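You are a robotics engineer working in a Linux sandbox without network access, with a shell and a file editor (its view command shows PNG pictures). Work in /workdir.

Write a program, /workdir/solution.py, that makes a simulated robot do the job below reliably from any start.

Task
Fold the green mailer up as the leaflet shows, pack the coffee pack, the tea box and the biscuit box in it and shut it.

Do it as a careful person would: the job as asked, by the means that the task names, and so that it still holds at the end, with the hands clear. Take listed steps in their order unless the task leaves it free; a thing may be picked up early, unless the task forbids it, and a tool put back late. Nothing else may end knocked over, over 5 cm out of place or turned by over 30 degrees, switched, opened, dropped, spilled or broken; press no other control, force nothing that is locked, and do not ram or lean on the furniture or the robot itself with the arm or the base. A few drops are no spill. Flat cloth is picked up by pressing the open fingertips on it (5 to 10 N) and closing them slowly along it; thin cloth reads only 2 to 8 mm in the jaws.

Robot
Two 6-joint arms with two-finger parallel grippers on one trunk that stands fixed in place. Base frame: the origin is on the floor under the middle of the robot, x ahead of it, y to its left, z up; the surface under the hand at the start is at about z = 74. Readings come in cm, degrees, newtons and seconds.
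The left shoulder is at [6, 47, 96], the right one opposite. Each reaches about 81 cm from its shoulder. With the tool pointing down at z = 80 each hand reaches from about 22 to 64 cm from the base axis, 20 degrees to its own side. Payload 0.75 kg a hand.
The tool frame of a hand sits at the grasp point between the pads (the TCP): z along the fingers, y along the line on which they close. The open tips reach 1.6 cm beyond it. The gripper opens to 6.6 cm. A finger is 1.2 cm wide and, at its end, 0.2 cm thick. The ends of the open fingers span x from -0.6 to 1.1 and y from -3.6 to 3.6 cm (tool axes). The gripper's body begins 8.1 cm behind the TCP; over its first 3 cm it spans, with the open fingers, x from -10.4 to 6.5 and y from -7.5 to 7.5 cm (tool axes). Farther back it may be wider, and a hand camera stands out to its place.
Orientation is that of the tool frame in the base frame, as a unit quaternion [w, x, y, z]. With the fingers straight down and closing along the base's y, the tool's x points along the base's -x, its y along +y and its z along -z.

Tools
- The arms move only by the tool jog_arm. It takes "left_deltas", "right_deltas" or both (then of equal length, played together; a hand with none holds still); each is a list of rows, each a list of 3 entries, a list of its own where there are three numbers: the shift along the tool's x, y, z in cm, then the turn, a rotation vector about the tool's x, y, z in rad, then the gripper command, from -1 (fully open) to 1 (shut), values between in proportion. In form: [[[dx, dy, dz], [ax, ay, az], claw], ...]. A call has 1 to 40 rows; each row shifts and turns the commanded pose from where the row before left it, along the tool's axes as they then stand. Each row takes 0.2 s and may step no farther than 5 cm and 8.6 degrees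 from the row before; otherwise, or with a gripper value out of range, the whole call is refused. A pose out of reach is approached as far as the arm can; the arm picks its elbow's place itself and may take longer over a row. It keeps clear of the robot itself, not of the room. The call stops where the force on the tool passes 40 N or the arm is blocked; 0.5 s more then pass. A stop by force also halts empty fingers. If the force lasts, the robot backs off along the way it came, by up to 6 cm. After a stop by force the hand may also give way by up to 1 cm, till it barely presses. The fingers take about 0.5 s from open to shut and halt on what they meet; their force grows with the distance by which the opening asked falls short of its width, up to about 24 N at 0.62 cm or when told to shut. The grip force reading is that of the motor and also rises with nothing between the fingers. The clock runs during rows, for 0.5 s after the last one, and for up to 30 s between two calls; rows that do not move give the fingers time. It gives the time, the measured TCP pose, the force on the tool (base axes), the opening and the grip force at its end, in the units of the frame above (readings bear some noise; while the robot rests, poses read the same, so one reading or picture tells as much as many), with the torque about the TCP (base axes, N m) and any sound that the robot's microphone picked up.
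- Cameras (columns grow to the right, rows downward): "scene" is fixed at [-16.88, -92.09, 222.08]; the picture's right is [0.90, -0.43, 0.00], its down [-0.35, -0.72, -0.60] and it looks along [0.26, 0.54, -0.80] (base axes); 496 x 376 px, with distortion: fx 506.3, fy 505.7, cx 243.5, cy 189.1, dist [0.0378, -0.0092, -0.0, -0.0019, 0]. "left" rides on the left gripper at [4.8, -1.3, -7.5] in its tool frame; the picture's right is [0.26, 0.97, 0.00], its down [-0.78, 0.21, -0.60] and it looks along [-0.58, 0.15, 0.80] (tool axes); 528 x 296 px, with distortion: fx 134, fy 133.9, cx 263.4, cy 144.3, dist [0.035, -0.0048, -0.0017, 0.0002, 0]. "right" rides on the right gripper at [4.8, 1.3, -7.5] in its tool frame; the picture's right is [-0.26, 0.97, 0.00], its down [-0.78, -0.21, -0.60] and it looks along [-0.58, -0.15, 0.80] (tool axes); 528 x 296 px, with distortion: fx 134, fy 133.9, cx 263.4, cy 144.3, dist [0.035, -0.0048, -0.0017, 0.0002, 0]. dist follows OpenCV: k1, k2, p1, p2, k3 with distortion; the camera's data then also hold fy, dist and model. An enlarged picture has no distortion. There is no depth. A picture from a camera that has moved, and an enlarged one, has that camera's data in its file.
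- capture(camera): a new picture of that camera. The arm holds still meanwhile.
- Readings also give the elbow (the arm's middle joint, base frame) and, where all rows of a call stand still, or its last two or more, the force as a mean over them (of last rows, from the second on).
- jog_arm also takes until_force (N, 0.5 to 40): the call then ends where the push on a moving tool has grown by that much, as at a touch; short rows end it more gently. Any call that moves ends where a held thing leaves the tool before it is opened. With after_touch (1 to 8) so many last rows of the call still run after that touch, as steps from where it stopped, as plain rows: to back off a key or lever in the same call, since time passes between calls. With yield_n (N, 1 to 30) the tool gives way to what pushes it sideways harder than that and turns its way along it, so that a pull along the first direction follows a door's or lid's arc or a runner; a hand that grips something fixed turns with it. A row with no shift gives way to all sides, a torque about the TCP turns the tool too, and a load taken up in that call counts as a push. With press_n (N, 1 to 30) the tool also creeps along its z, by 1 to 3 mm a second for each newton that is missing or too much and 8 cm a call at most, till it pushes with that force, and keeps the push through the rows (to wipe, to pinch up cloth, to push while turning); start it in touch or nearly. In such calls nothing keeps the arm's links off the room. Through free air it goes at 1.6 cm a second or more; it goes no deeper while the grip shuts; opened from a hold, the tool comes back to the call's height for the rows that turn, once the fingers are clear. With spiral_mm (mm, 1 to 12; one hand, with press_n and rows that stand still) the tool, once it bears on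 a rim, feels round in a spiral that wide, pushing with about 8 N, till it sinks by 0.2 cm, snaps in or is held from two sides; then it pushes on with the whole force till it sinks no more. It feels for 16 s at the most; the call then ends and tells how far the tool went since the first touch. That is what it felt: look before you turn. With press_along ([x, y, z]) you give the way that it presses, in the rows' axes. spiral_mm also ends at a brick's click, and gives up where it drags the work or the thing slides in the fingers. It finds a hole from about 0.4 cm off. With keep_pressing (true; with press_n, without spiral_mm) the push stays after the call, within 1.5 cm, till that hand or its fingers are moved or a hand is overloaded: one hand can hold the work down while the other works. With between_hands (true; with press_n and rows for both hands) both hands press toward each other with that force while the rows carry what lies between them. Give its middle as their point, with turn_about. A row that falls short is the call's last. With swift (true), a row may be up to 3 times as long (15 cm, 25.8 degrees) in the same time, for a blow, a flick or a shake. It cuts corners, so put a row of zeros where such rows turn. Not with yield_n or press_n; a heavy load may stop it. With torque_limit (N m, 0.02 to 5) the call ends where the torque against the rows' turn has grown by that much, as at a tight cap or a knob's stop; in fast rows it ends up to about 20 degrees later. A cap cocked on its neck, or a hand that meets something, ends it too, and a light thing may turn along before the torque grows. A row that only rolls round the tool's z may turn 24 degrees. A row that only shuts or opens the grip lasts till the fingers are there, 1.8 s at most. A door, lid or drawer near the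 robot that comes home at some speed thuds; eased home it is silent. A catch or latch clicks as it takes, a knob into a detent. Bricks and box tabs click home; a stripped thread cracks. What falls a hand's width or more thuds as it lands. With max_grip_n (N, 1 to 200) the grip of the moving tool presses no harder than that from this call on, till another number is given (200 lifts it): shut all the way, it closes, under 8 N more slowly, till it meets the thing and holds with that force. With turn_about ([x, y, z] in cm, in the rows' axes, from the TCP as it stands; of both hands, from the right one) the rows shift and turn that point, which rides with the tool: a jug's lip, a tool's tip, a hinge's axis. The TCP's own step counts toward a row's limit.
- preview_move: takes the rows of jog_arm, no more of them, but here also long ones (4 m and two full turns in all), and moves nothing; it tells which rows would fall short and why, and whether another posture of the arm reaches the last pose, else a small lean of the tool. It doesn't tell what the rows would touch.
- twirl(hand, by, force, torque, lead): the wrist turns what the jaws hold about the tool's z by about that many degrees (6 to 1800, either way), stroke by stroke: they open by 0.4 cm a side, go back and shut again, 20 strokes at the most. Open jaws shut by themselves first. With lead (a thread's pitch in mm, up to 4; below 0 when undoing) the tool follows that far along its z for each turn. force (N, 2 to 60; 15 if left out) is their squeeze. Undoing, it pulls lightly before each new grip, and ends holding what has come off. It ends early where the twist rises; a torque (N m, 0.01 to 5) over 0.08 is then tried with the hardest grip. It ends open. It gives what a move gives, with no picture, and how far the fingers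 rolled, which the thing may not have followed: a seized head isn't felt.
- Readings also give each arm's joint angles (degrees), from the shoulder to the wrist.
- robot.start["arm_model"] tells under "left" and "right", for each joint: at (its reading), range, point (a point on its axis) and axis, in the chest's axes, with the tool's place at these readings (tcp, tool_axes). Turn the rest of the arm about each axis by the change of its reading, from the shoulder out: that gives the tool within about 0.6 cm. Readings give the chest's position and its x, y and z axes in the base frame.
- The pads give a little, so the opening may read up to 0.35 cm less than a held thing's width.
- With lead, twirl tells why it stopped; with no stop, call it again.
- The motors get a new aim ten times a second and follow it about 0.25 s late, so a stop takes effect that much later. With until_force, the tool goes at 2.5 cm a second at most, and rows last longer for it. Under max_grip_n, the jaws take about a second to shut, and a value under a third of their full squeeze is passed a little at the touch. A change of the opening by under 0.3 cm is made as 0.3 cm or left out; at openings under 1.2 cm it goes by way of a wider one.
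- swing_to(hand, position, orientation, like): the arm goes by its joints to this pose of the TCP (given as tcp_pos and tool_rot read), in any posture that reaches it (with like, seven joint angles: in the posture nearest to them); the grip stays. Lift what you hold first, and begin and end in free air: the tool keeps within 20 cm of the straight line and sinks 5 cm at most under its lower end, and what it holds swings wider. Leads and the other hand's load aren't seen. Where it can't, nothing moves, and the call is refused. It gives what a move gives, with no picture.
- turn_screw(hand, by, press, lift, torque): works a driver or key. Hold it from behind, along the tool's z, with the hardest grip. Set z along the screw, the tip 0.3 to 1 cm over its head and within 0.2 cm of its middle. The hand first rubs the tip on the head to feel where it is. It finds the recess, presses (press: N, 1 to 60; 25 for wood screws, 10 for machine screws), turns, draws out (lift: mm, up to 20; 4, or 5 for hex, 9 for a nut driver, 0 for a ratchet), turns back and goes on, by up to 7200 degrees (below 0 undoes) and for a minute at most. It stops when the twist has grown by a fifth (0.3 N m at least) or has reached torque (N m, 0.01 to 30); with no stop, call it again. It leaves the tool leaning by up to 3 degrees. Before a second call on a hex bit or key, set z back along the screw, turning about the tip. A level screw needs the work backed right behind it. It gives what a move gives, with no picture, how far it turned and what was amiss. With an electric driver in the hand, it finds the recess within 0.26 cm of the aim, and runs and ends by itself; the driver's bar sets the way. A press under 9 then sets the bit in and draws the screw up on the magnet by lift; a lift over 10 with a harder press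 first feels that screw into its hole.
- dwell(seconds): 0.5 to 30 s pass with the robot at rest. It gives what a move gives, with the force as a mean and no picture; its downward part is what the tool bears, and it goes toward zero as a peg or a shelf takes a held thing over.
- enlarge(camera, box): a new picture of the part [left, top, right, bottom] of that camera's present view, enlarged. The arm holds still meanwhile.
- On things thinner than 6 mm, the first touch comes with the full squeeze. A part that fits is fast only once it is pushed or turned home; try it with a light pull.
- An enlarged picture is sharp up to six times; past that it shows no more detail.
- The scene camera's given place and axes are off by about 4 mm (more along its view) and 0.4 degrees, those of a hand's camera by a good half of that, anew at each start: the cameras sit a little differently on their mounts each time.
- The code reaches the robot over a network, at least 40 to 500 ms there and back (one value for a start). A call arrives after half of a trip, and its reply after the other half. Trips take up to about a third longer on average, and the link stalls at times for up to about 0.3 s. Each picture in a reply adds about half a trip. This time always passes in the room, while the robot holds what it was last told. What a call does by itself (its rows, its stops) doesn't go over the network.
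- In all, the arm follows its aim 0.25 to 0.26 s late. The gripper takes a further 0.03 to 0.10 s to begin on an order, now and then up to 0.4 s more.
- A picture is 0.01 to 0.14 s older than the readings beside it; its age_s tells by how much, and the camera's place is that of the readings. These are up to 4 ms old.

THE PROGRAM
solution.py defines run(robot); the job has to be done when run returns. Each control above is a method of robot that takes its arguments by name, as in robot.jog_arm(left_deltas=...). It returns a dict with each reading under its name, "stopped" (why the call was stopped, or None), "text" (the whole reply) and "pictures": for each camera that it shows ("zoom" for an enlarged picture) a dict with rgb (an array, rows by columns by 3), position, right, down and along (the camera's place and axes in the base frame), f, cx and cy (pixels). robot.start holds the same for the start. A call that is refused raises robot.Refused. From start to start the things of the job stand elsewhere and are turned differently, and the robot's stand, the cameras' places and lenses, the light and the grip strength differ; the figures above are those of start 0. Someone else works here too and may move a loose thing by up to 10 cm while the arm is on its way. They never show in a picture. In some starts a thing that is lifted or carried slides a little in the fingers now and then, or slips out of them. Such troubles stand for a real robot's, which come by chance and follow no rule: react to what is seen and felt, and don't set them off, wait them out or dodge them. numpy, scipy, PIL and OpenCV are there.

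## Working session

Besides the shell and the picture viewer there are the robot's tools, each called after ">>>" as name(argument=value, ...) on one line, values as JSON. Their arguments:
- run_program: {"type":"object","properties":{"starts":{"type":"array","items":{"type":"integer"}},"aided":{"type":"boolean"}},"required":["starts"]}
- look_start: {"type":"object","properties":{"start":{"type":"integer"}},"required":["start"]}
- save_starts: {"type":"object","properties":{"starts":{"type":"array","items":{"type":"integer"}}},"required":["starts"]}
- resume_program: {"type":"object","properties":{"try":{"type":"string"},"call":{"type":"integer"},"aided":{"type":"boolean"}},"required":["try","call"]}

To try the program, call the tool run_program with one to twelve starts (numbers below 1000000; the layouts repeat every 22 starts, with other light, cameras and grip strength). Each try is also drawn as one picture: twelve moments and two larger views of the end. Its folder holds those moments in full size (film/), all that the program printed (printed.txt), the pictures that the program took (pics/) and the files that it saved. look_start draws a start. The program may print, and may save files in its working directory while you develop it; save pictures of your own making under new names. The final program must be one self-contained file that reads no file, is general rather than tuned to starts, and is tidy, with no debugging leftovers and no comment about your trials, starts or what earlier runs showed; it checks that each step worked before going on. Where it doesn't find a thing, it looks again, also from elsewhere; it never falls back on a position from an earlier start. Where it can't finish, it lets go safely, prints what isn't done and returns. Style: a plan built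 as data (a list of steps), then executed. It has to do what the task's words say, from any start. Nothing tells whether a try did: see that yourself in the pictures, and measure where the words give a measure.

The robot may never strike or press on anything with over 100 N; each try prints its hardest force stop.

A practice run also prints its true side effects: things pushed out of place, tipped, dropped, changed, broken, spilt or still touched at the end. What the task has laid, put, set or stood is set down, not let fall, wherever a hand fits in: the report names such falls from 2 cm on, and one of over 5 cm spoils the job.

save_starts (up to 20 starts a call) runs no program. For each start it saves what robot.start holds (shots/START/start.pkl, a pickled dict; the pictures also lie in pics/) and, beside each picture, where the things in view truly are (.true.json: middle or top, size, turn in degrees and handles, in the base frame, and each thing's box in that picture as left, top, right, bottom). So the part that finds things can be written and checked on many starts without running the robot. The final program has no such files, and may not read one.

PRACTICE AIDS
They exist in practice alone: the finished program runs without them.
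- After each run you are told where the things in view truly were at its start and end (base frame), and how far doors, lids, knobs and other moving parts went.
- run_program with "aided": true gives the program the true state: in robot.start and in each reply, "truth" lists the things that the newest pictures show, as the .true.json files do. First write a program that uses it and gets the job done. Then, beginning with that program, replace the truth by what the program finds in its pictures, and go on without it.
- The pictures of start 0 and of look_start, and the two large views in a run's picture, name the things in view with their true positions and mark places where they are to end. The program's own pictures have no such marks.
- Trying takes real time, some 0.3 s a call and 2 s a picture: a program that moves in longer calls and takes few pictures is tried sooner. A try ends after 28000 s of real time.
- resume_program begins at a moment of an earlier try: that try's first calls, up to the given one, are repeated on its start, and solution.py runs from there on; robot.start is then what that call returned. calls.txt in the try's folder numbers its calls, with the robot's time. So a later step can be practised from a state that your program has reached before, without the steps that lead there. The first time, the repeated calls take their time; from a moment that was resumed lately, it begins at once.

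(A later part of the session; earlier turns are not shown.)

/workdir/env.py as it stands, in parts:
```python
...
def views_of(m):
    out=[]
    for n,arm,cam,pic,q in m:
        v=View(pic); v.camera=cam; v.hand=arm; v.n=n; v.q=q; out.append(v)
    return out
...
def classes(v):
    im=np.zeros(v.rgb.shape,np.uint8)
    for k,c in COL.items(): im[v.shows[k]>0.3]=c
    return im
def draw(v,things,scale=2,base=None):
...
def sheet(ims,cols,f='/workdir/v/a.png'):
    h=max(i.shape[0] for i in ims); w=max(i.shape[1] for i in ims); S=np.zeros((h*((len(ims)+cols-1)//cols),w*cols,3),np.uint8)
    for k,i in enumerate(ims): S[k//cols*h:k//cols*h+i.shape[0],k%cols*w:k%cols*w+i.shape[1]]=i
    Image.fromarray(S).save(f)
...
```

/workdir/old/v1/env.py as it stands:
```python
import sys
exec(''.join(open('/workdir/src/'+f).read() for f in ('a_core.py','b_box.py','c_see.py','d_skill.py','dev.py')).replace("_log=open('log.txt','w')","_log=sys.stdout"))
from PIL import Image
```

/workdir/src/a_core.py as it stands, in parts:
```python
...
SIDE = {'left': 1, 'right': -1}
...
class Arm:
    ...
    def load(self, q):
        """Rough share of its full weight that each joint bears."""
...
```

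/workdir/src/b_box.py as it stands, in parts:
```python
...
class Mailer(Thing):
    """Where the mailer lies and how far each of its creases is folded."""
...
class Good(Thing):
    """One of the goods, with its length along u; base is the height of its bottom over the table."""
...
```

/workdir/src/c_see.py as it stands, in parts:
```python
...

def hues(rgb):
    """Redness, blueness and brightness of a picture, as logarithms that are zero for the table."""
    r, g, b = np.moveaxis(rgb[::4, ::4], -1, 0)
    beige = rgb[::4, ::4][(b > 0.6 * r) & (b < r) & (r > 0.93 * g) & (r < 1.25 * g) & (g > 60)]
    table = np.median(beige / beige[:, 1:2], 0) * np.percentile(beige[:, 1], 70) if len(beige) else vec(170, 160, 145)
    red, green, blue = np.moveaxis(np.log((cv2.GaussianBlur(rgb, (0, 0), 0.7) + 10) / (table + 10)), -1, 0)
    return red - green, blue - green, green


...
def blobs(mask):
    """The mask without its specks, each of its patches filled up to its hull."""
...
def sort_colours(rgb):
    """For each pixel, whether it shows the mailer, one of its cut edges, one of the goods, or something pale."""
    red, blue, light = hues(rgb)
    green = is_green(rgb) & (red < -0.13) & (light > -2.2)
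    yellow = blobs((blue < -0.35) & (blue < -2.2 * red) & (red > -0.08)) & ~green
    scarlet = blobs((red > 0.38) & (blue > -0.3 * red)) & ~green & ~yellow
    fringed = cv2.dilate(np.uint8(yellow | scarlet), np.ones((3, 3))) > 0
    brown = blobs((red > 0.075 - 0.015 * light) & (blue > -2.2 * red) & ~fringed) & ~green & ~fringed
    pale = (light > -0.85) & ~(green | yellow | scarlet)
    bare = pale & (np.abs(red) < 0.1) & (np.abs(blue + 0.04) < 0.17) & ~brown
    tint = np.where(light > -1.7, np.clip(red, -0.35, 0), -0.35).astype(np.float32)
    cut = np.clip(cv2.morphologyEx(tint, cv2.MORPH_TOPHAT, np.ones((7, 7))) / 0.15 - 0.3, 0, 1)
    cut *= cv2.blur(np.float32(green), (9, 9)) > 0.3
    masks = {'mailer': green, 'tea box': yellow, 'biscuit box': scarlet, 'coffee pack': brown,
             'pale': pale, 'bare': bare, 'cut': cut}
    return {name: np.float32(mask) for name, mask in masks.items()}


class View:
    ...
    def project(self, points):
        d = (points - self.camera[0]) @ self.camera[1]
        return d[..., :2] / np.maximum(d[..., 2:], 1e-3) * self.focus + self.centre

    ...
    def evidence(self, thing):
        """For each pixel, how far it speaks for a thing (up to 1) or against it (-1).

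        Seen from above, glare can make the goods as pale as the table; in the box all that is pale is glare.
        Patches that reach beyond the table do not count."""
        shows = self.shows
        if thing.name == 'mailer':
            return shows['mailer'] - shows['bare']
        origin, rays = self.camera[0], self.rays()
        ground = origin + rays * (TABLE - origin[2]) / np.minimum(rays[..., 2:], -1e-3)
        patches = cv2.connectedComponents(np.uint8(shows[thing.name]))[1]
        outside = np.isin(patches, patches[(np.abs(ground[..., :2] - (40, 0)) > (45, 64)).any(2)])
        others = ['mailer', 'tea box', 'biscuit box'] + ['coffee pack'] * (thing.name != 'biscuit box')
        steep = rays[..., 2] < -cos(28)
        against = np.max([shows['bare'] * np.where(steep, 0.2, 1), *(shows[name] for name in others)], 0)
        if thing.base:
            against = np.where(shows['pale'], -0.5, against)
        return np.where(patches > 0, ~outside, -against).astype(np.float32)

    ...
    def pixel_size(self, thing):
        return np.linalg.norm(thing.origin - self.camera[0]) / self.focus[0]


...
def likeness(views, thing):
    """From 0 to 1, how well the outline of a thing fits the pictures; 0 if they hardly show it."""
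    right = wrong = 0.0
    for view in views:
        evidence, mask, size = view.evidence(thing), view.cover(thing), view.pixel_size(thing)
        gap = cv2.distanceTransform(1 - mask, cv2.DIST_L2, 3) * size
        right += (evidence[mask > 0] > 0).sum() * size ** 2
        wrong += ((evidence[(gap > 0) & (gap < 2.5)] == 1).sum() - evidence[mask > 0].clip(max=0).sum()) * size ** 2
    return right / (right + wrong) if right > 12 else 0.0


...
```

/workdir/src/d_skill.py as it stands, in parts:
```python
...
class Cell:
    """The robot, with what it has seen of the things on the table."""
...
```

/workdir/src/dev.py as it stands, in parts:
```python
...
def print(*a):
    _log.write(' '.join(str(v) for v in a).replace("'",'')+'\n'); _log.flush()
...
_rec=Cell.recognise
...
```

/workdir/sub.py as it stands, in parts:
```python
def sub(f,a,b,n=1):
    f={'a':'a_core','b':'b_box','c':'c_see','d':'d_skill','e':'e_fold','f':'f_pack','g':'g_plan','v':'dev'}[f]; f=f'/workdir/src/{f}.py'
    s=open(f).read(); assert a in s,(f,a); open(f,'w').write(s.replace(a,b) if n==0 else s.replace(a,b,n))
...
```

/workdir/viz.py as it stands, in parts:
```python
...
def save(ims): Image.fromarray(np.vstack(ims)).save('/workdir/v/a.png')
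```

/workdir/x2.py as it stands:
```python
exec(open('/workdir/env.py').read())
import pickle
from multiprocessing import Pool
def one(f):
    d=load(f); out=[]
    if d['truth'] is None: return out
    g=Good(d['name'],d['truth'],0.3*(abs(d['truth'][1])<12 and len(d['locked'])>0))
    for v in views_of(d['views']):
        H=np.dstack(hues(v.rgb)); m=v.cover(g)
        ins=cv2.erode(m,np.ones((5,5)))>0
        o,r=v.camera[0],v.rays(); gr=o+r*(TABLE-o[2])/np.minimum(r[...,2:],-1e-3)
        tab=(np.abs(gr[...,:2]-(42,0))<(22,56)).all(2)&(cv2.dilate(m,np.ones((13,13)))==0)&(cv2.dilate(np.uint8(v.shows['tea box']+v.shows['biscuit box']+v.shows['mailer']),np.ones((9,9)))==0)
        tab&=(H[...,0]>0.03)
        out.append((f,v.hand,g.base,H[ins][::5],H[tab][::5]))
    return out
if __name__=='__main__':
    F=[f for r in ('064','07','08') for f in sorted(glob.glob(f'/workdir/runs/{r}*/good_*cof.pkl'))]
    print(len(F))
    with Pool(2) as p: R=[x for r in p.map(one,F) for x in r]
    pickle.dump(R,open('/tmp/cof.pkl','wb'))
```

View /workdir/v/a.png

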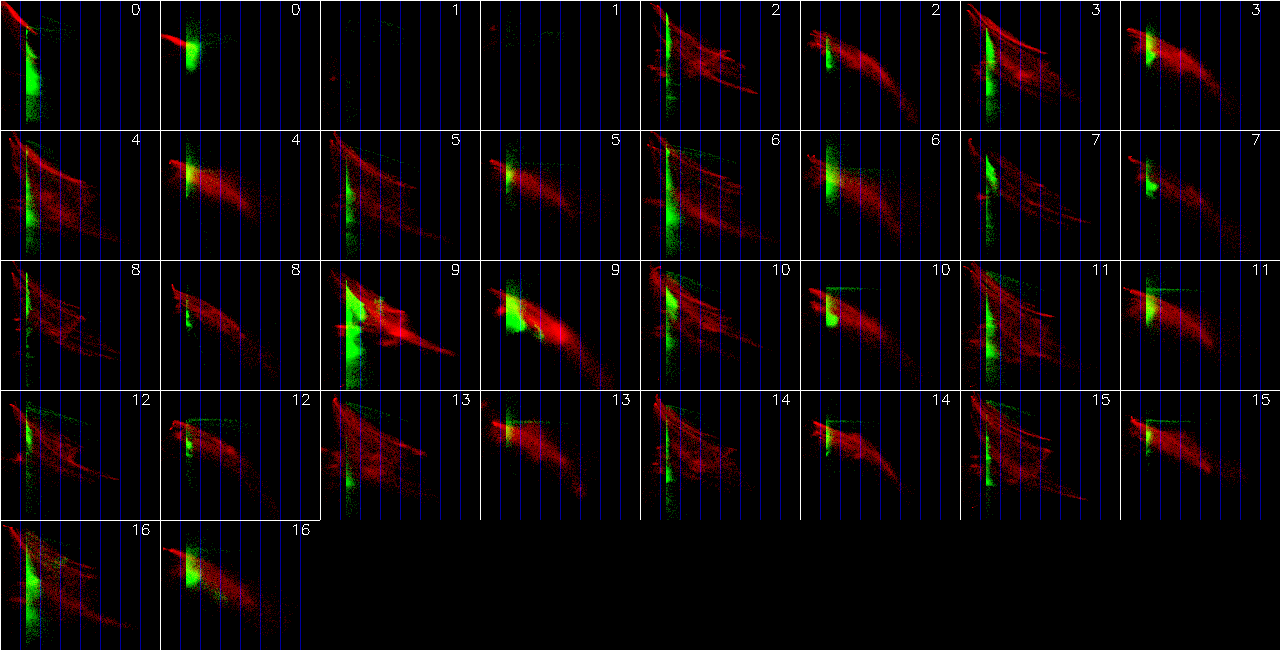

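```bash
cd /workdir && cp -r src old/src_081 && cat sub.py | head -30; cat > eg2.py <<'E'
# eg2.py runs : refits recorded coffee fits
exec(open('/workdir/env.py').read())
from multiprocessing import Pool
def one(f):
    d=load(f); V=views_of(d['views']); c=Cell.__new__(Cell); c.box=Mailer(d['box'][0]); c.locked=d['locked']
    if d['truth'] is None: return None
    if d['near'] is not None and np.abs(d['near'][1])>60: d['near']=None
    g=_rec(c,d['name'],V,d['near'])
    if not g: return f[-29:]+f' {len(V)} None'
    e=g.place-d['truth']; e[2]=(e[2]+90)%180-90; L=likeness(V,g)
    return (f'{f[-29:]} {len(V)} {e} L {L:.2f}'+' SIDE'*int(g.size[1]<4)) if np.abs(e[:2]).max()>.6 or abs(e[2])>4 or L<.75 or g.size[1]<4 else (*e,L)
if __name__=='__main__':
    F=[f for r in sys.argv[1].split(',') for f in sorted(glob.glob(f'/workdir/runs/{r}*/good_*cof.pkl')) if not('064_start0' in f and int(f[-11:-8])>110) and not ('081_start9' in f and int(f[-11:-8])>432 and int(f[-11:-8]) not in (472,474,476))]
    with Pool(2) as p: R=[r for r in p.map(one,F) if r]
    [print(r) for r in R if isinstance(r,str)]; A=np.array([r for r in R if not isinstance(r,str)]); print(len(A),'fine: rms',np.sqrt((A**2).mean(0)).round(3))
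E
time python3 eg2.py 07,08
```

```text
def sub(f,a,b,n=1):
    f={'a':'a_core','b':'b_box','c':'c_see','d':'d_skill','e':'e_fold','f':'f_pack','g':'g_plan','v':'dev'}[f]; f=f'/workdir/src/{f}.py'
    s=open(f).read(); assert a in s,(f,a); open(f,'w').write(s.replace(a,b) if n==0 else s.replace(a,b,n))
def between(f,a,b,new):
    f={'a':'a_core','b':'b_box','c':'c_see','d':'d_skill','e':'e_fold','f':'f_pack','g':'g_plan','v':'dev'}[f]; f=f'/workdir/src/{f}.py'
    s=open(f).read(); i=s.index(a); j=s.index(b,i+1) if b else len(s); open(f,'w').write(s[:i]+new+s[j:])
s/077_start2/good_045_cof.pkl 5 [0.52 0.92 0.32] L 0.58
s/077_start2/good_094_cof.pkl 1 [-0.12  0.16 -5.08] L 0.98
s/077_start3/good_045_cof.pkl 5 [-0.23  0.23 -7.06] L 0.81
s/077_start6/good_045_cof.pkl 5 [ 1.49  1.78 54.13] L 0.61
s/077_start8/good_045_cof.pkl 5 [-0.27  1.35 59.75] L 0.78
s/080_start2/good_045_cof.pkl 5 [0.52 0.61 3.41] L 0.58
s/080_start4/good_060_cof.pkl 5 [-0.07  0.31 -4.41] L 0.85
s/080_start6/good_045_cof.pkl 5 [-2.4   1.34 78.62] L 0.62
s/080_start8/good_045_cof.pkl 5 [-0.29  1.35 59.74] L 0.78
/081_start10/good_045_cof.pkl 5 [ 0.83 -0.23  7.01] L 0.90
/081_start10/good_086_cof.pkl 2 [ 0.64 -0.38  0.71] L 0.97
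/081_start10/good_101_cof.pkl 2 [ 0.73 -0.29  0.41] L 0.96
/081_start10/good_421_cof.pkl 2 [ 0.82 -0.29 -0.49] L 0.96
/081_start10/good_423_cof.pkl 1 [ 0.67 -0.29  1.01] L 0.97
/081_start11/good_045_cof.pkl 5 [  3.23   1.55 -68.73] L 0.68
/081_start13/good_045_cof.pkl 5 [-0.32  0.37 -0.15] L 0.69
/081_start14/good_045_cof.pkl 5 [0.42 0.66 3.  ] L 0.75
/081_start15/good_045_cof.pkl 5 [  2.     1.89 -72.76] L 0.69
/081_start16/good_045_cof.pkl 5 [0.02 0.78 4.54] L 0.89
s/081_start9/good_400_cof.pkl 2 [-0.48  0.11 -0.51] L 0.74
s/081_start9/good_402_cof.pkl 1 [-1.57  5.66 17.39] L 0.67
s/081_start9/good_404_cof.pkl 1 [ -0.57   1.36 -22.01] L 0.67
s/081_start9/good_406_cof.pkl 1 [-1.63  5.47 15.49] L 0.69
s/081_start9/good_408_cof.pkl 1 None
s/081_start9/good_416_cof.pkl 2 [-0.31 -0.02 -0.91] L 0.73
s/081_start9/good_418_cof.pkl 1 [-1.46  4.98 10.59] L 0.65
s/081_start9/good_430_cof.pkl 1 [-1.46  1.58 -3.41] L 0.66
s/081_start9/good_432_cof.pkl 1 [-2.71  7.28 15.09] L 0.67
s/081_start9/good_472_cof.pkl 1 [ -2.97   3.51 -62.01] L 0.67
s/081_start9/good_474_cof.pkl 1 [ 3.53  7.51 17.99] L 0.79
121 fine: rms [0.21 0.14 1.1  0.95]
real	1m5.806s
user	1m57.451s
sys	0m11.980s
```

```bash
cd /workdir && python3 - <<'E'
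from sub import *
sub('c',"""    brown = blobs((red > 0.075 - 0.015 * light) & (blue > -2.2 * red) & ~fringed) & ~green & ~fringed
""","""    faint, brown = (blobs((red > least - 0.015 * light) & (blue > -2.2 * red) & ~fringed) & ~green & ~fringed
                    for least in (0.075, STRICT))
""")
sub('c',"& (np.abs(blue + 0.04) < 0.17) & ~brown","& (np.abs(blue + 0.04) < 0.17) & ~faint")
sub('c',"'coffee pack': brown,","'coffee pack': np.maximum(brown, WEAK * faint),")
sub('c',"np.uint8(shows[thing.name]))[1]","np.uint8(shows[thing.name] > 0))[1]")
sub('c',"np.where(patches > 0, ~outside, -against)","np.where(patches > 0, shows[thing.name] * ~outside, -against)")
sub('c',"""        right += (evidence[mask > 0] > 0).sum() * size ** 2
        wrong += ((evidence[(gap > 0) & (gap < 2.5)] == 1).sum() - evidence[mask > 0].clip(max=0).sum()) * size ** 2
""","""        inside, around = evidence[mask > 0], evidence[(gap > 0) & (gap < 2.5)]
        right += inside.clip(min=0).sum() * size ** 2
        wrong += (around.clip(min=0).sum() - inside.clip(max=0).sum()) * size ** 2
""")
sub('c',"def hues(rgb):","import os\nSTRICT,WEAK=eval(os.environ.get('SW','.16,.25'))\ndef hues(rgb):")
E
for sw in .16,.25 .145,.15; do echo $sw; SW=$sw python3 eg2.py 07,08; done
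```

```text
.16,.25
s/077_start2/good_045_cof.pkl 5 [-0.43 -0.28  2.82] L 0.56
s/077_start3/good_045_cof.pkl 5 [-0.23  0.23 -7.06] L 0.75
s/077_start4/good_060_cof.pkl 5 [ -7.72 -68.91  52.08] L 0.76
s/077_start6/good_045_cof.pkl 5 None
s/080_start2/good_045_cof.pkl 5 [-0.19  0.05  2.21] L 0.56
s/080_start3/good_045_cof.pkl 5 [-0.22  0.23 -7.03] L 0.76
s/080_start4/good_060_cof.pkl 5 [ -8.42 -68.89  64.09] L 0.73
s/080_start6/good_045_cof.pkl 5 None
/081_start10/good_045_cof.pkl 5 [ 0.83 -0.23  7.01] L 0.88
/081_start10/good_086_cof.pkl 2 [ 0.67 -0.38  1.01] L 0.97
/081_start10/good_101_cof.pkl 2 [ 0.88 -0.29  0.41] L 0.97
/081_start10/good_421_cof.pkl 2 [ 0.88 -0.23  0.41] L 0.96
/081_start10/good_423_cof.pkl 1 [ 0.67 -0.29  1.01] L 0.97
/081_start10/good_496_cof.pkl 1 [ 0.02 -0.24  2.41] L 0.79 SIDE
/081_start10/good_513_cof.pkl 1 [-0.04 -0.14 -0.6 ] L 0.79 SIDE
/081_start11/good_045_cof.pkl 5 None
/081_start12/good_491_cof.pkl 1 [-0.08 -0.23  0.58] L 0.86 SIDE
/081_start13/good_045_cof.pkl 5 [-0.32  0.37  0.45] L 0.64
/081_start14/good_045_cof.pkl 5 [0.57 0.96 4.5 ] L 0.66
/081_start14/good_518_cof.pkl 1 [-0.19  0.19 -4.99] L 0.80 SIDE
/081_start15/good_045_cof.pkl 5 None
/081_start15/good_513_cof.pkl 1 [-0.27  0.08  1.43] L 0.80 SIDE
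/081_start16/good_045_cof.pkl 5 [0.05 0.81 5.14] L 0.89
s/081_start9/good_045_cof.pkl 5 [-0.02  0.17 -5.51] L 0.93
s/081_start9/good_412_cof.pkl 3 [-0.02  0.17 -5.51] L 0.93
s/081_start9/good_474_cof.pkl 1 [ 4.03  7.45 17.89] L 0.73
125 fine: rms [0.21 0.15 1.28 0.93]
.145,.15
s/077_start2/good_045_cof.pkl 5 [-0.43 -0.28  2.82] L 0.56
s/077_start3/good_045_cof.pkl 5 [-0.23  0.23 -7.06] L 0.76
s/077_start4/good_060_cof.pkl 5 [ -8.92 -69.31  70.88] L 0.71
s/077_start6/good_045_cof.pkl 5 None
s/080_start2/good_045_cof.pkl 5 [-0.13 -0.14  2.81] L 0.56
s/080_start3/good_045_cof.pkl 5 [-0.13  0.63 -7.63] L 0.77
s/080_start4/good_060_cof.pkl 5 [ -9.01 -69.14  72.09] L 0.71
s/080_start6/good_045_cof.pkl 5 None
s/080_start8/good_092_cof.pkl 1 [ 2.02 -1.66 85.74] L 0.85
/081_start10/good_045_cof.pkl 5 [ 0.83 -0.23  7.01] L 0.89
/081_start10/good_086_cof.pkl 2 [ 0.67 -0.38  0.41] L 0.97
/081_start10/good_101_cof.pkl 2 [ 0.88 -0.29  0.41] L 0.97
/081_start10/good_421_cof.pkl 2 [ 0.88 -0.23  0.41] L 0.96
/081_start10/good_423_cof.pkl 1 [ 0.67 -0.29  1.01] L 0.97
/081_start10/good_496_cof.pkl 1 [-0.04 -0.33  3.4 ] L 0.81 SIDE
/081_start10/good_513_cof.pkl 1 [-0.04 -0.2  -0.  ] L 0.83 SIDE
/081_start10/good_531_cof.pkl 1 [-0.03 -0.28  6.5 ] L 0.78
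/081_start11/good_045_cof.pkl 5 None
/081_start12/good_491_cof.pkl 1 [-0.08 -0.23  0.58] L 0.87 SIDE
/081_start13/good_045_cof.pkl 5 [-0.44  0.31  1.65] L 0.63
/081_start14/good_045_cof.pkl 5 [0.57 0.96 4.5 ] L 0.66
/081_start14/good_518_cof.pkl 1 [-0.19  0.25 -5.59] L 0.80 SIDE
/081_start15/good_045_cof.pkl 5 None
/081_start15/good_513_cof.pkl 1 [-0.27  0.08  2.03] L 0.82 SIDE
/081_start15/good_530_cof.pkl 1 [-0.18  0.29 -5.07] L 0.82 SIDE
/081_start16/good_045_cof.pkl 5 [0.05 0.81 5.14] L 0.89
s/081_start9/good_045_cof.pkl 5 [-0.02  0.17 -5.51] L 0.93
s/081_start9/good_412_cof.pkl 3 [-0.02  0.17 -5.51] L 0.93
s/081_start9/good_474_cof.pkl 1 [ -1.52  -0.58 -76.01] L 0.72 SIDE
122 fine: rms [0.21 0.15 1.24 0.94]
```

```bash
cd /workdir && cat > cf3.py <<'E'
exec(open('/workdir/env.py').read())
ims=[]
def cls(v):
    im=classes(v); im[(v.shows['coffee pack']>0)&(v.shows['coffee pack']<.9)]=(230,160,120); return im
for f in sys.argv[1:]:
    r,n=f.split(':'); d=load(glob.glob(f'/workdir/runs/{r}/good_{int(n):03}_cof.pkl')[0])
    for v in views_of(d['views']):
        G=Good(d['name'],d['truth'],0.3*(abs(d['truth'][1])<12 and len(d['locked'])>0))
        c=v.project(G.origin+Z*2); s=max(20,int(9/v.pixel_size(G)))
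        if (G.origin-v.camera[0])@v.camera[1][:,2]<1 or not(0<c[0]<v.rgb.shape[1] and 0<c[1]<v.rgb.shape[0]): continue
        for im in (draw(v,[],1),draw(v,[(G,(0,0,255))],1,cls(v))):
            im=cv2.copyMakeBorder(im,s,s,s,s,0); x,y=np.int32(c); ims.append(cv2.resize(im[y:y+2*s,x:x+2*s],(160,160),interpolation=cv2.INTER_NEAREST))
        cv2.putText(ims[-2],f[-12:],(2,12),0,.4,(0,255,255))
sheet(ims,8)
E
python3 cf3.py 081_start10:496 081_start12:491 081_start15:513 080_start4:60 081_start11:45 080_start6:45 081_start15:45 080_start2:45
```

```text
(no output)
```

View /workdir/v/a.png

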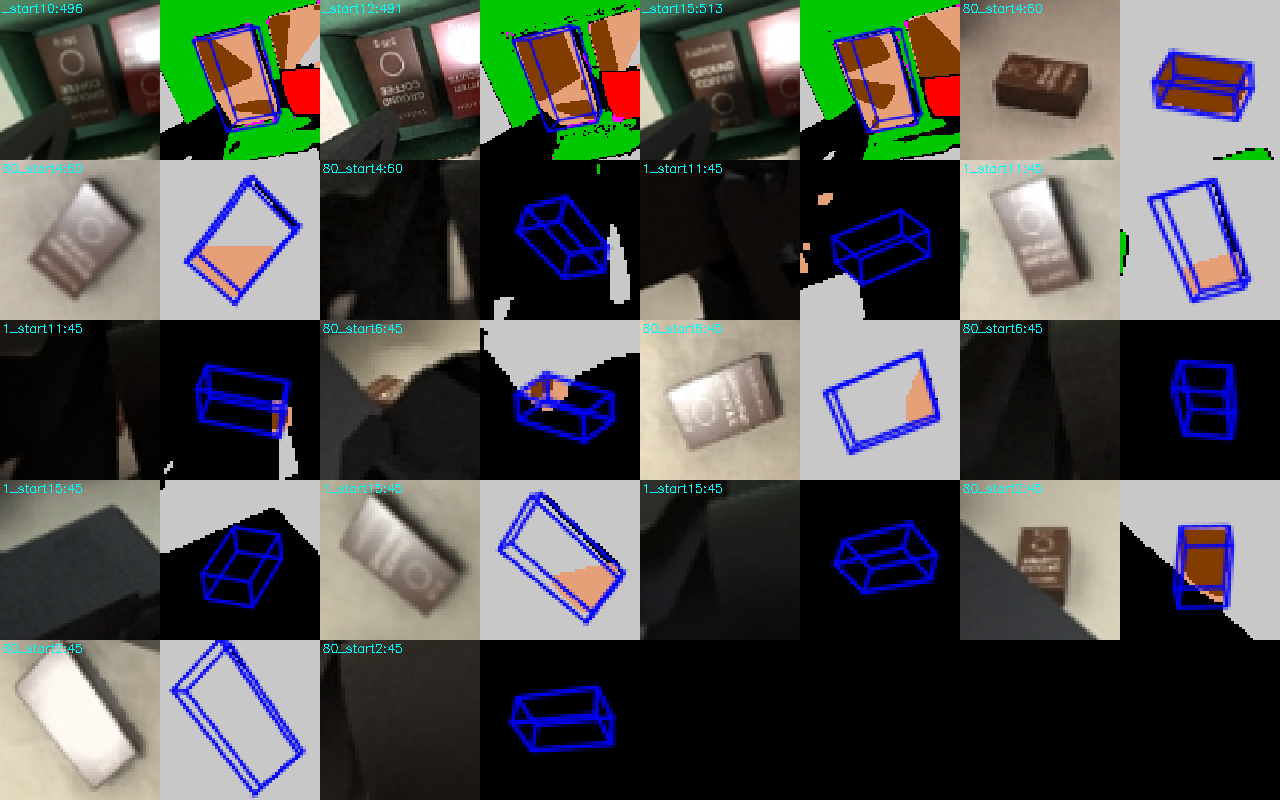

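```bash
cd /workdir && cp old/src_081/c_see.py src/c_see.py && python3 - <<'E'
from sub import *
sub('c',"(red > 0.075 - 0.015 * light)","(red > np.interp(light, *TH))")
sub('c',"def hues(rgb):","import os\nTH=eval(os.environ.get('SW','(-0.8,0),(.15,.05)'))\ndef hues(rgb):")
E
for sw in "(-0.8,0),(.15,.05)" "(-1.5,-0.8,0),(.12,.145,.04)"; do echo $sw; SW=$sw python3 eg2.py 07,08; done
```

```text
(-0.8,0),(.15,.05)
s/077_start2/good_045_cof.pkl 5 [-0.33 -0.08  2.82] L 0.56
s/077_start3/good_045_cof.pkl 5 [-0.23  0.23 -7.06] L 0.76
s/077_start4/good_060_cof.pkl 5 [ -7.41 -68.56  46.68] L 0.86
s/077_start6/good_045_cof.pkl 5 [ 1.19  1.29 30.63] L 0.69
s/077_start8/good_045_cof.pkl 5 [ 0.04  0.95 45.75] L 0.78
s/080_start2/good_045_cof.pkl 5 [-0.38  0.17 -2.19] L 0.58
s/080_start3/good_045_cof.pkl 5 [-0.13  0.63 -7.63] L 0.76
s/080_start4/good_060_cof.pkl 5 [ -7.47 -68.63  52.09] L 0.85
s/080_start6/good_045_cof.pkl 5 [-0.4   1.94 54.62] L 0.65
s/080_start7/good_045_cof.pkl 5 [-0.14  0.08  8.5 ] L 0.96
s/080_start8/good_092_cof.pkl 1 [ 1.96 -1.76 85.74] L 0.85
/081_start10/good_045_cof.pkl 5 [0.77 0.11 0.91] L 0.86
/081_start10/good_086_cof.pkl 2 [ 0.67 -0.42  0.01] L 0.95
/081_start10/good_101_cof.pkl 2 [ 0.82 -0.29 -0.19] L 0.97
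/081_start10/good_421_cof.pkl 2 [ 0.88 -0.23  0.71] L 0.95
/081_start10/good_423_cof.pkl 1 [ 0.67 -0.29  1.01] L 0.96
/081_start10/good_496_cof.pkl 1 [-0.04 -0.33  3.4 ] L 0.87 SIDE
/081_start10/good_513_cof.pkl 1 [-0.04 -0.2  -0.  ] L 0.85 SIDE
/081_start10/good_531_cof.pkl 1 [-0.03 -0.28  6.5 ] L 0.87
/081_start11/good_045_cof.pkl 5 [  3.63   0.49 -55.13] L 0.62
/081_start11/good_574_cof.pkl 1 [-0.46 -0.16  7.14] L 0.90 SIDE
/081_start12/good_491_cof.pkl 1 [-0.1  -0.23  1.26] L 0.89 SIDE
/081_start12/good_508_cof.pkl 1 [-0.14 -0.18  2.46] L 0.89 SIDE
/081_start13/good_045_cof.pkl 5 [-0.35  0.46 -1.35] L 0.65
/081_start14/good_045_cof.pkl 5 [0.57 1.02 5.1 ] L 0.69
/081_start14/good_501_cof.pkl 1 [-0.23 -0.    1.41] L 0.86 SIDE
/081_start14/good_518_cof.pkl 1 [-0.19  0.25 -5.59] L 0.82 SIDE
/081_start15/good_045_cof.pkl 5 [ 3.49  0.23 59.84] L 0.51
/081_start15/good_548_cof.pkl 1 [-0.26  0.15  2.33] L 0.91 SIDE
/081_start16/good_045_cof.pkl 5 [0.05 0.81 5.74] L 0.87
s/081_start9/good_412_cof.pkl 3 [ 0.04  0.05 -5.51] L 0.91
120 fine: rms [0.21 0.14 1.33 0.95]
(-1.5,-0.8,0),(.12,.145,.04)
s/077_start2/good_045_cof.pkl 5 [-0.53 -0.03 -1.18] L 0.57
s/077_start3/good_045_cof.pkl 5 [-0.23  0.23 -7.06] L 0.79
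s/077_start4/good_060_cof.pkl 5 [ -7.52 -68.56  47.58] L 0.86
s/077_start6/good_045_cof.pkl 5 [ 0.64  0.59 22.13] L 0.80
s/077_start8/good_045_cof.pkl 5 [-0.27  1.35 59.75] L 0.79
s/080_start2/good_045_cof.pkl 5 [-0.38  0.17 -2.19] L 0.57
s/080_start3/good_045_cof.pkl 5 [-0.13  0.63 -7.63] L 0.81
s/080_start4/good_060_cof.pkl 5 [ -7.62 -68.69  49.09] L 0.85
s/080_start6/good_045_cof.pkl 5 [ 1.2   1.   26.62] L 0.87
s/080_start8/good_045_cof.pkl 5 [-0.23  1.29 59.14] L 0.79
s/080_start8/good_092_cof.pkl 1 [ 2.03 -1.59 88.34] L 0.80
/081_start10/good_045_cof.pkl 5 [0.77 0.11 0.91] L 0.87
/081_start10/good_086_cof.pkl 2 [ 0.64 -0.42  0.91] L 0.96
/081_start10/good_101_cof.pkl 2 [ 0.82 -0.35 -0.19] L 0.97
/081_start10/good_421_cof.pkl 2 [ 0.88 -0.29 -1.09] L 0.95
/081_start10/good_423_cof.pkl 1 [ 0.61 -0.29 -0.49] L 0.96
/081_start10/good_531_cof.pkl 1 [-0.03 -0.28  6.5 ] L 0.90
/081_start11/good_045_cof.pkl 5 [ 0.23 -0.24  4.47] L 0.76
/081_start11/good_539_cof.pkl 1 [-0.37 -0.02  1.87] L 0.87 SIDE
/081_start13/good_045_cof.pkl 5 [-0.29  0.46 -1.35] L 0.66
/081_start14/good_045_cof.pkl 5 [0.02 0.16 4.5 ] L 0.73
/081_start15/good_045_cof.pkl 5 [ 0.49 -0.17 19.84] L 0.77
/081_start16/good_045_cof.pkl 5 [0.05 0.81 5.74] L 0.88
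s/081_start9/good_412_cof.pkl 3 [ 0.04  0.05 -5.51] L 0.92
127 fine: rms [0.21 0.13 1.3  0.95]
```

```bash
cd /workdir && sed -i 's/tab&=(H\[...,0\]>0.03)/tab\&=(H[...,2]>-1.3)/; s/H\[tab\]\[::5\]/H[tab][::15]/' x2.py && python3 x2.py && cat > x3.py <<'E'
import pickle,numpy as np,cv2,collections
from PIL import Image
R=pickle.load(open('/tmp/cof.pkl','rb'))
G=collections.defaultdict(list)
for r in R: G[int(r[0].split('start')[1].split('/')[0])].append(r)
ims=[]
for s in sorted(G):
    if s<2: continue
    A=np.vstack([r[3] for r in G[s] if r[1]]); B=np.vstack([r[4] for r in G[s] if r[1]])
    A=A[A[:,2]>-1.3]
    im=np.zeros((240,250,3),np.uint8)
    for c,D in ((0,A),(1,B)):
        h=np.histogram2d(D[:,1],D[:,0],(240,250),((-.3,.3),(-0.2,0.425)))[0][::-1]
        im[...,c]=np.clip(np.log1p(h)*70,0,255)
    im[:,::40,2]=160; im[::40,:,2]=160; im[:,0]=255; im[0]=255; im[120,:,2]=255; im[:,80,2]=255
    cv2.putText(im,str(s),(210,14),0,.5,(255,255,255)); ims.append(im)
while len(ims)%5: ims.append(ims[0]*0)
Image.fromarray(np.vstack([np.hstack(ims[i:i+5]) for i in range(0,len(ims),5)])).save('v/a.png')
E
python3 x3.py
```

```text
213
```

View /workdir/v/a.png

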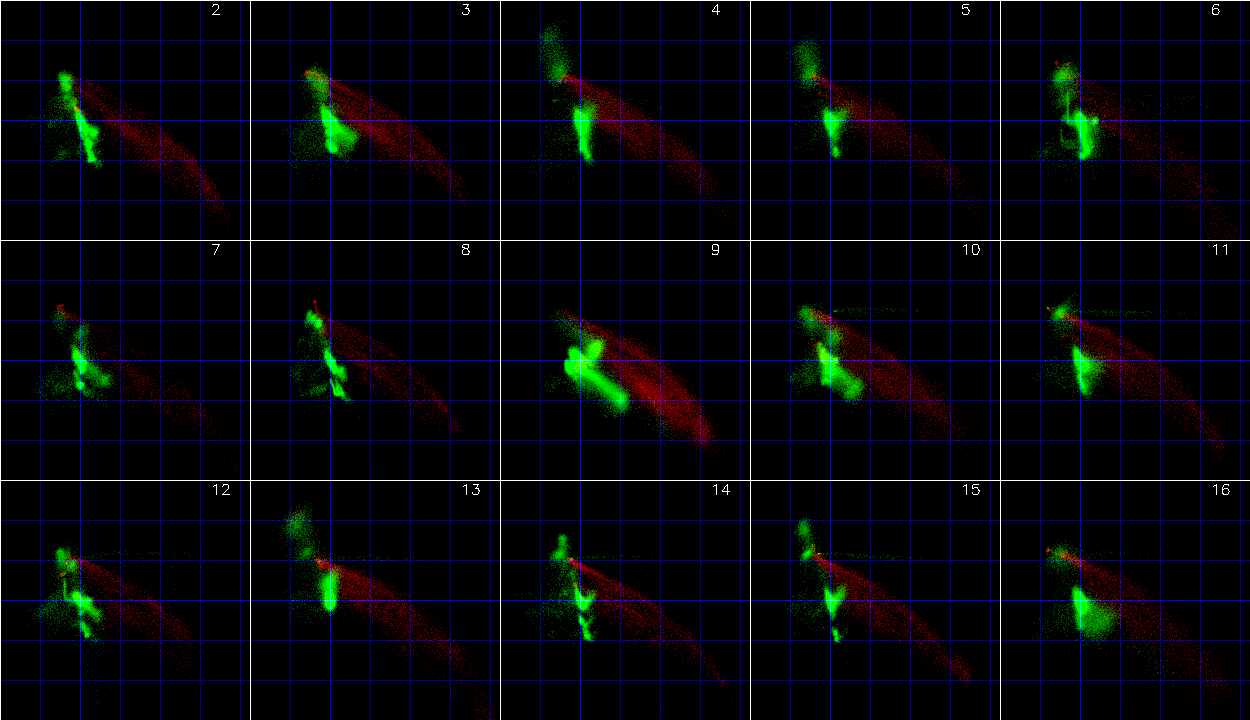

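```bash
cd /workdir && cp old/src_081/c_see.py src/c_see.py && python3 - <<'E'
from sub import *
sub('c',"(red > 0.075 - 0.015 * light) & (blue > -2.2 * red)","(red > TH[2] - TH[3] * light) & (red + TH[0] * blue > TH[1])")
sub('c',"def hues(rgb):","import os\nTH=eval(os.environ.get('SW','.7,.07,.075,.015'))\ndef hues(rgb):")
E
for sw in .7,.07,.075,.015 .6,.08,.05,.035; do echo $sw; SW=$sw python3 eg2.py 07,08; done
```

```text
.7,.07,.075,.015
s/077_start2/good_045_cof.pkl 5 [-0.33 -0.08  2.82] L 0.55
s/077_start2/good_094_cof.pkl 1 [-0.24  0.16 -6.58] L 0.97
s/077_start3/good_045_cof.pkl 5 [-0.23  0.23 -7.06] L 0.72
s/077_start4/good_060_cof.pkl 5 [ -7.62 -69.51  30.98] L 0.86
s/077_start6/good_045_cof.pkl 5 None
s/077_start8/good_045_cof.pkl 5 [-0.61  1.29 55.75] L 0.80
s/080_start2/good_045_cof.pkl 5 [-0.39 -0.15  3.41] L 0.56
s/080_start3/good_045_cof.pkl 5 [-0.13  0.63 -7.63] L 0.72
s/080_start4/good_060_cof.pkl 5 [ -7.62 -68.75  49.09] L 0.85
s/080_start6/good_045_cof.pkl 5 [ 1.11  1.28 30.62] L 0.50
s/080_start7/good_045_cof.pkl 5 [-0.25  0.02  8.5 ] L 0.95
s/080_start8/good_045_cof.pkl 5 [-0.63  1.35 55.74] L 0.80
/081_start10/good_045_cof.pkl 5 [0.89 0.11 0.91] L 0.85
/081_start10/good_086_cof.pkl 2 [ 0.64 -0.48 -1.49] L 0.96
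/081_start10/good_101_cof.pkl 2 [ 0.73 -0.29  0.41] L 0.96
/081_start10/good_421_cof.pkl 2 [ 0.88 -0.29 -0.49] L 0.96
/081_start10/good_423_cof.pkl 1 [ 0.73 -0.29 -0.49] L 0.97
/081_start11/good_045_cof.pkl 5 [ 4.23  3.55 21.87] L 0.53
/081_start13/good_045_cof.pkl 5 [-0.29  0.46 -1.35] L 0.68
/081_start14/good_045_cof.pkl 5 [0.57 1.02 5.1 ] L 0.64
/081_start15/good_045_cof.pkl 5 None
/081_start16/good_045_cof.pkl 5 [0.11 0.81 5.14] L 0.84
129 fine: rms [0.22 0.14 1.24 0.95]
.6,.08,.05,.035
s/077_start2/good_045_cof.pkl 5 [-0.33 -0.08  2.82] L 0.55
s/077_start2/good_094_cof.pkl 1 [-0.24  0.16 -6.58] L 0.97
s/077_start3/good_045_cof.pkl 5 [-0.23  0.23 -7.06] L 0.73
s/077_start4/good_060_cof.pkl 5 [ -7.62 -69.51  30.98] L 0.86
s/077_start6/good_045_cof.pkl 5 None
s/077_start8/good_045_cof.pkl 5 [-0.    1.01 40.25] L 0.80
s/080_start2/good_045_cof.pkl 5 [-0.39 -0.15  3.41] L 0.56
s/080_start3/good_045_cof.pkl 5 [-0.13  0.63 -7.63] L 0.73
s/080_start4/good_060_cof.pkl 5 [ -7.62 -68.69  49.09] L 0.85
s/080_start6/good_045_cof.pkl 5 [-12.05 -92.81  60.12] L 0.77
s/080_start7/good_045_cof.pkl 5 [-0.25  0.02  8.5 ] L 0.95
/081_start10/good_045_cof.pkl 5 [0.89 0.11 0.91] L 0.86
/081_start10/good_086_cof.pkl 2 [ 0.64 -0.48 -1.49] L 0.96
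/081_start10/good_101_cof.pkl 2 [ 0.73 -0.29  0.41] L 0.96
/081_start10/good_421_cof.pkl 2 [ 0.82 -0.23  0.11] L 0.96
/081_start10/good_423_cof.pkl 1 [ 0.67 -0.29 -0.49] L 0.97
/081_start11/good_045_cof.pkl 5 None
/081_start13/good_045_cof.pkl 5 [-0.29  0.46 -1.35] L 0.68
/081_start14/good_045_cof.pkl 5 [0.57 1.02 5.1 ] L 0.62
/081_start15/good_045_cof.pkl 5 None
/081_start16/good_045_cof.pkl 5 [0.11 0.81 5.14] L 0.85
130 fine: rms [0.21 0.15 1.21 0.95]
```

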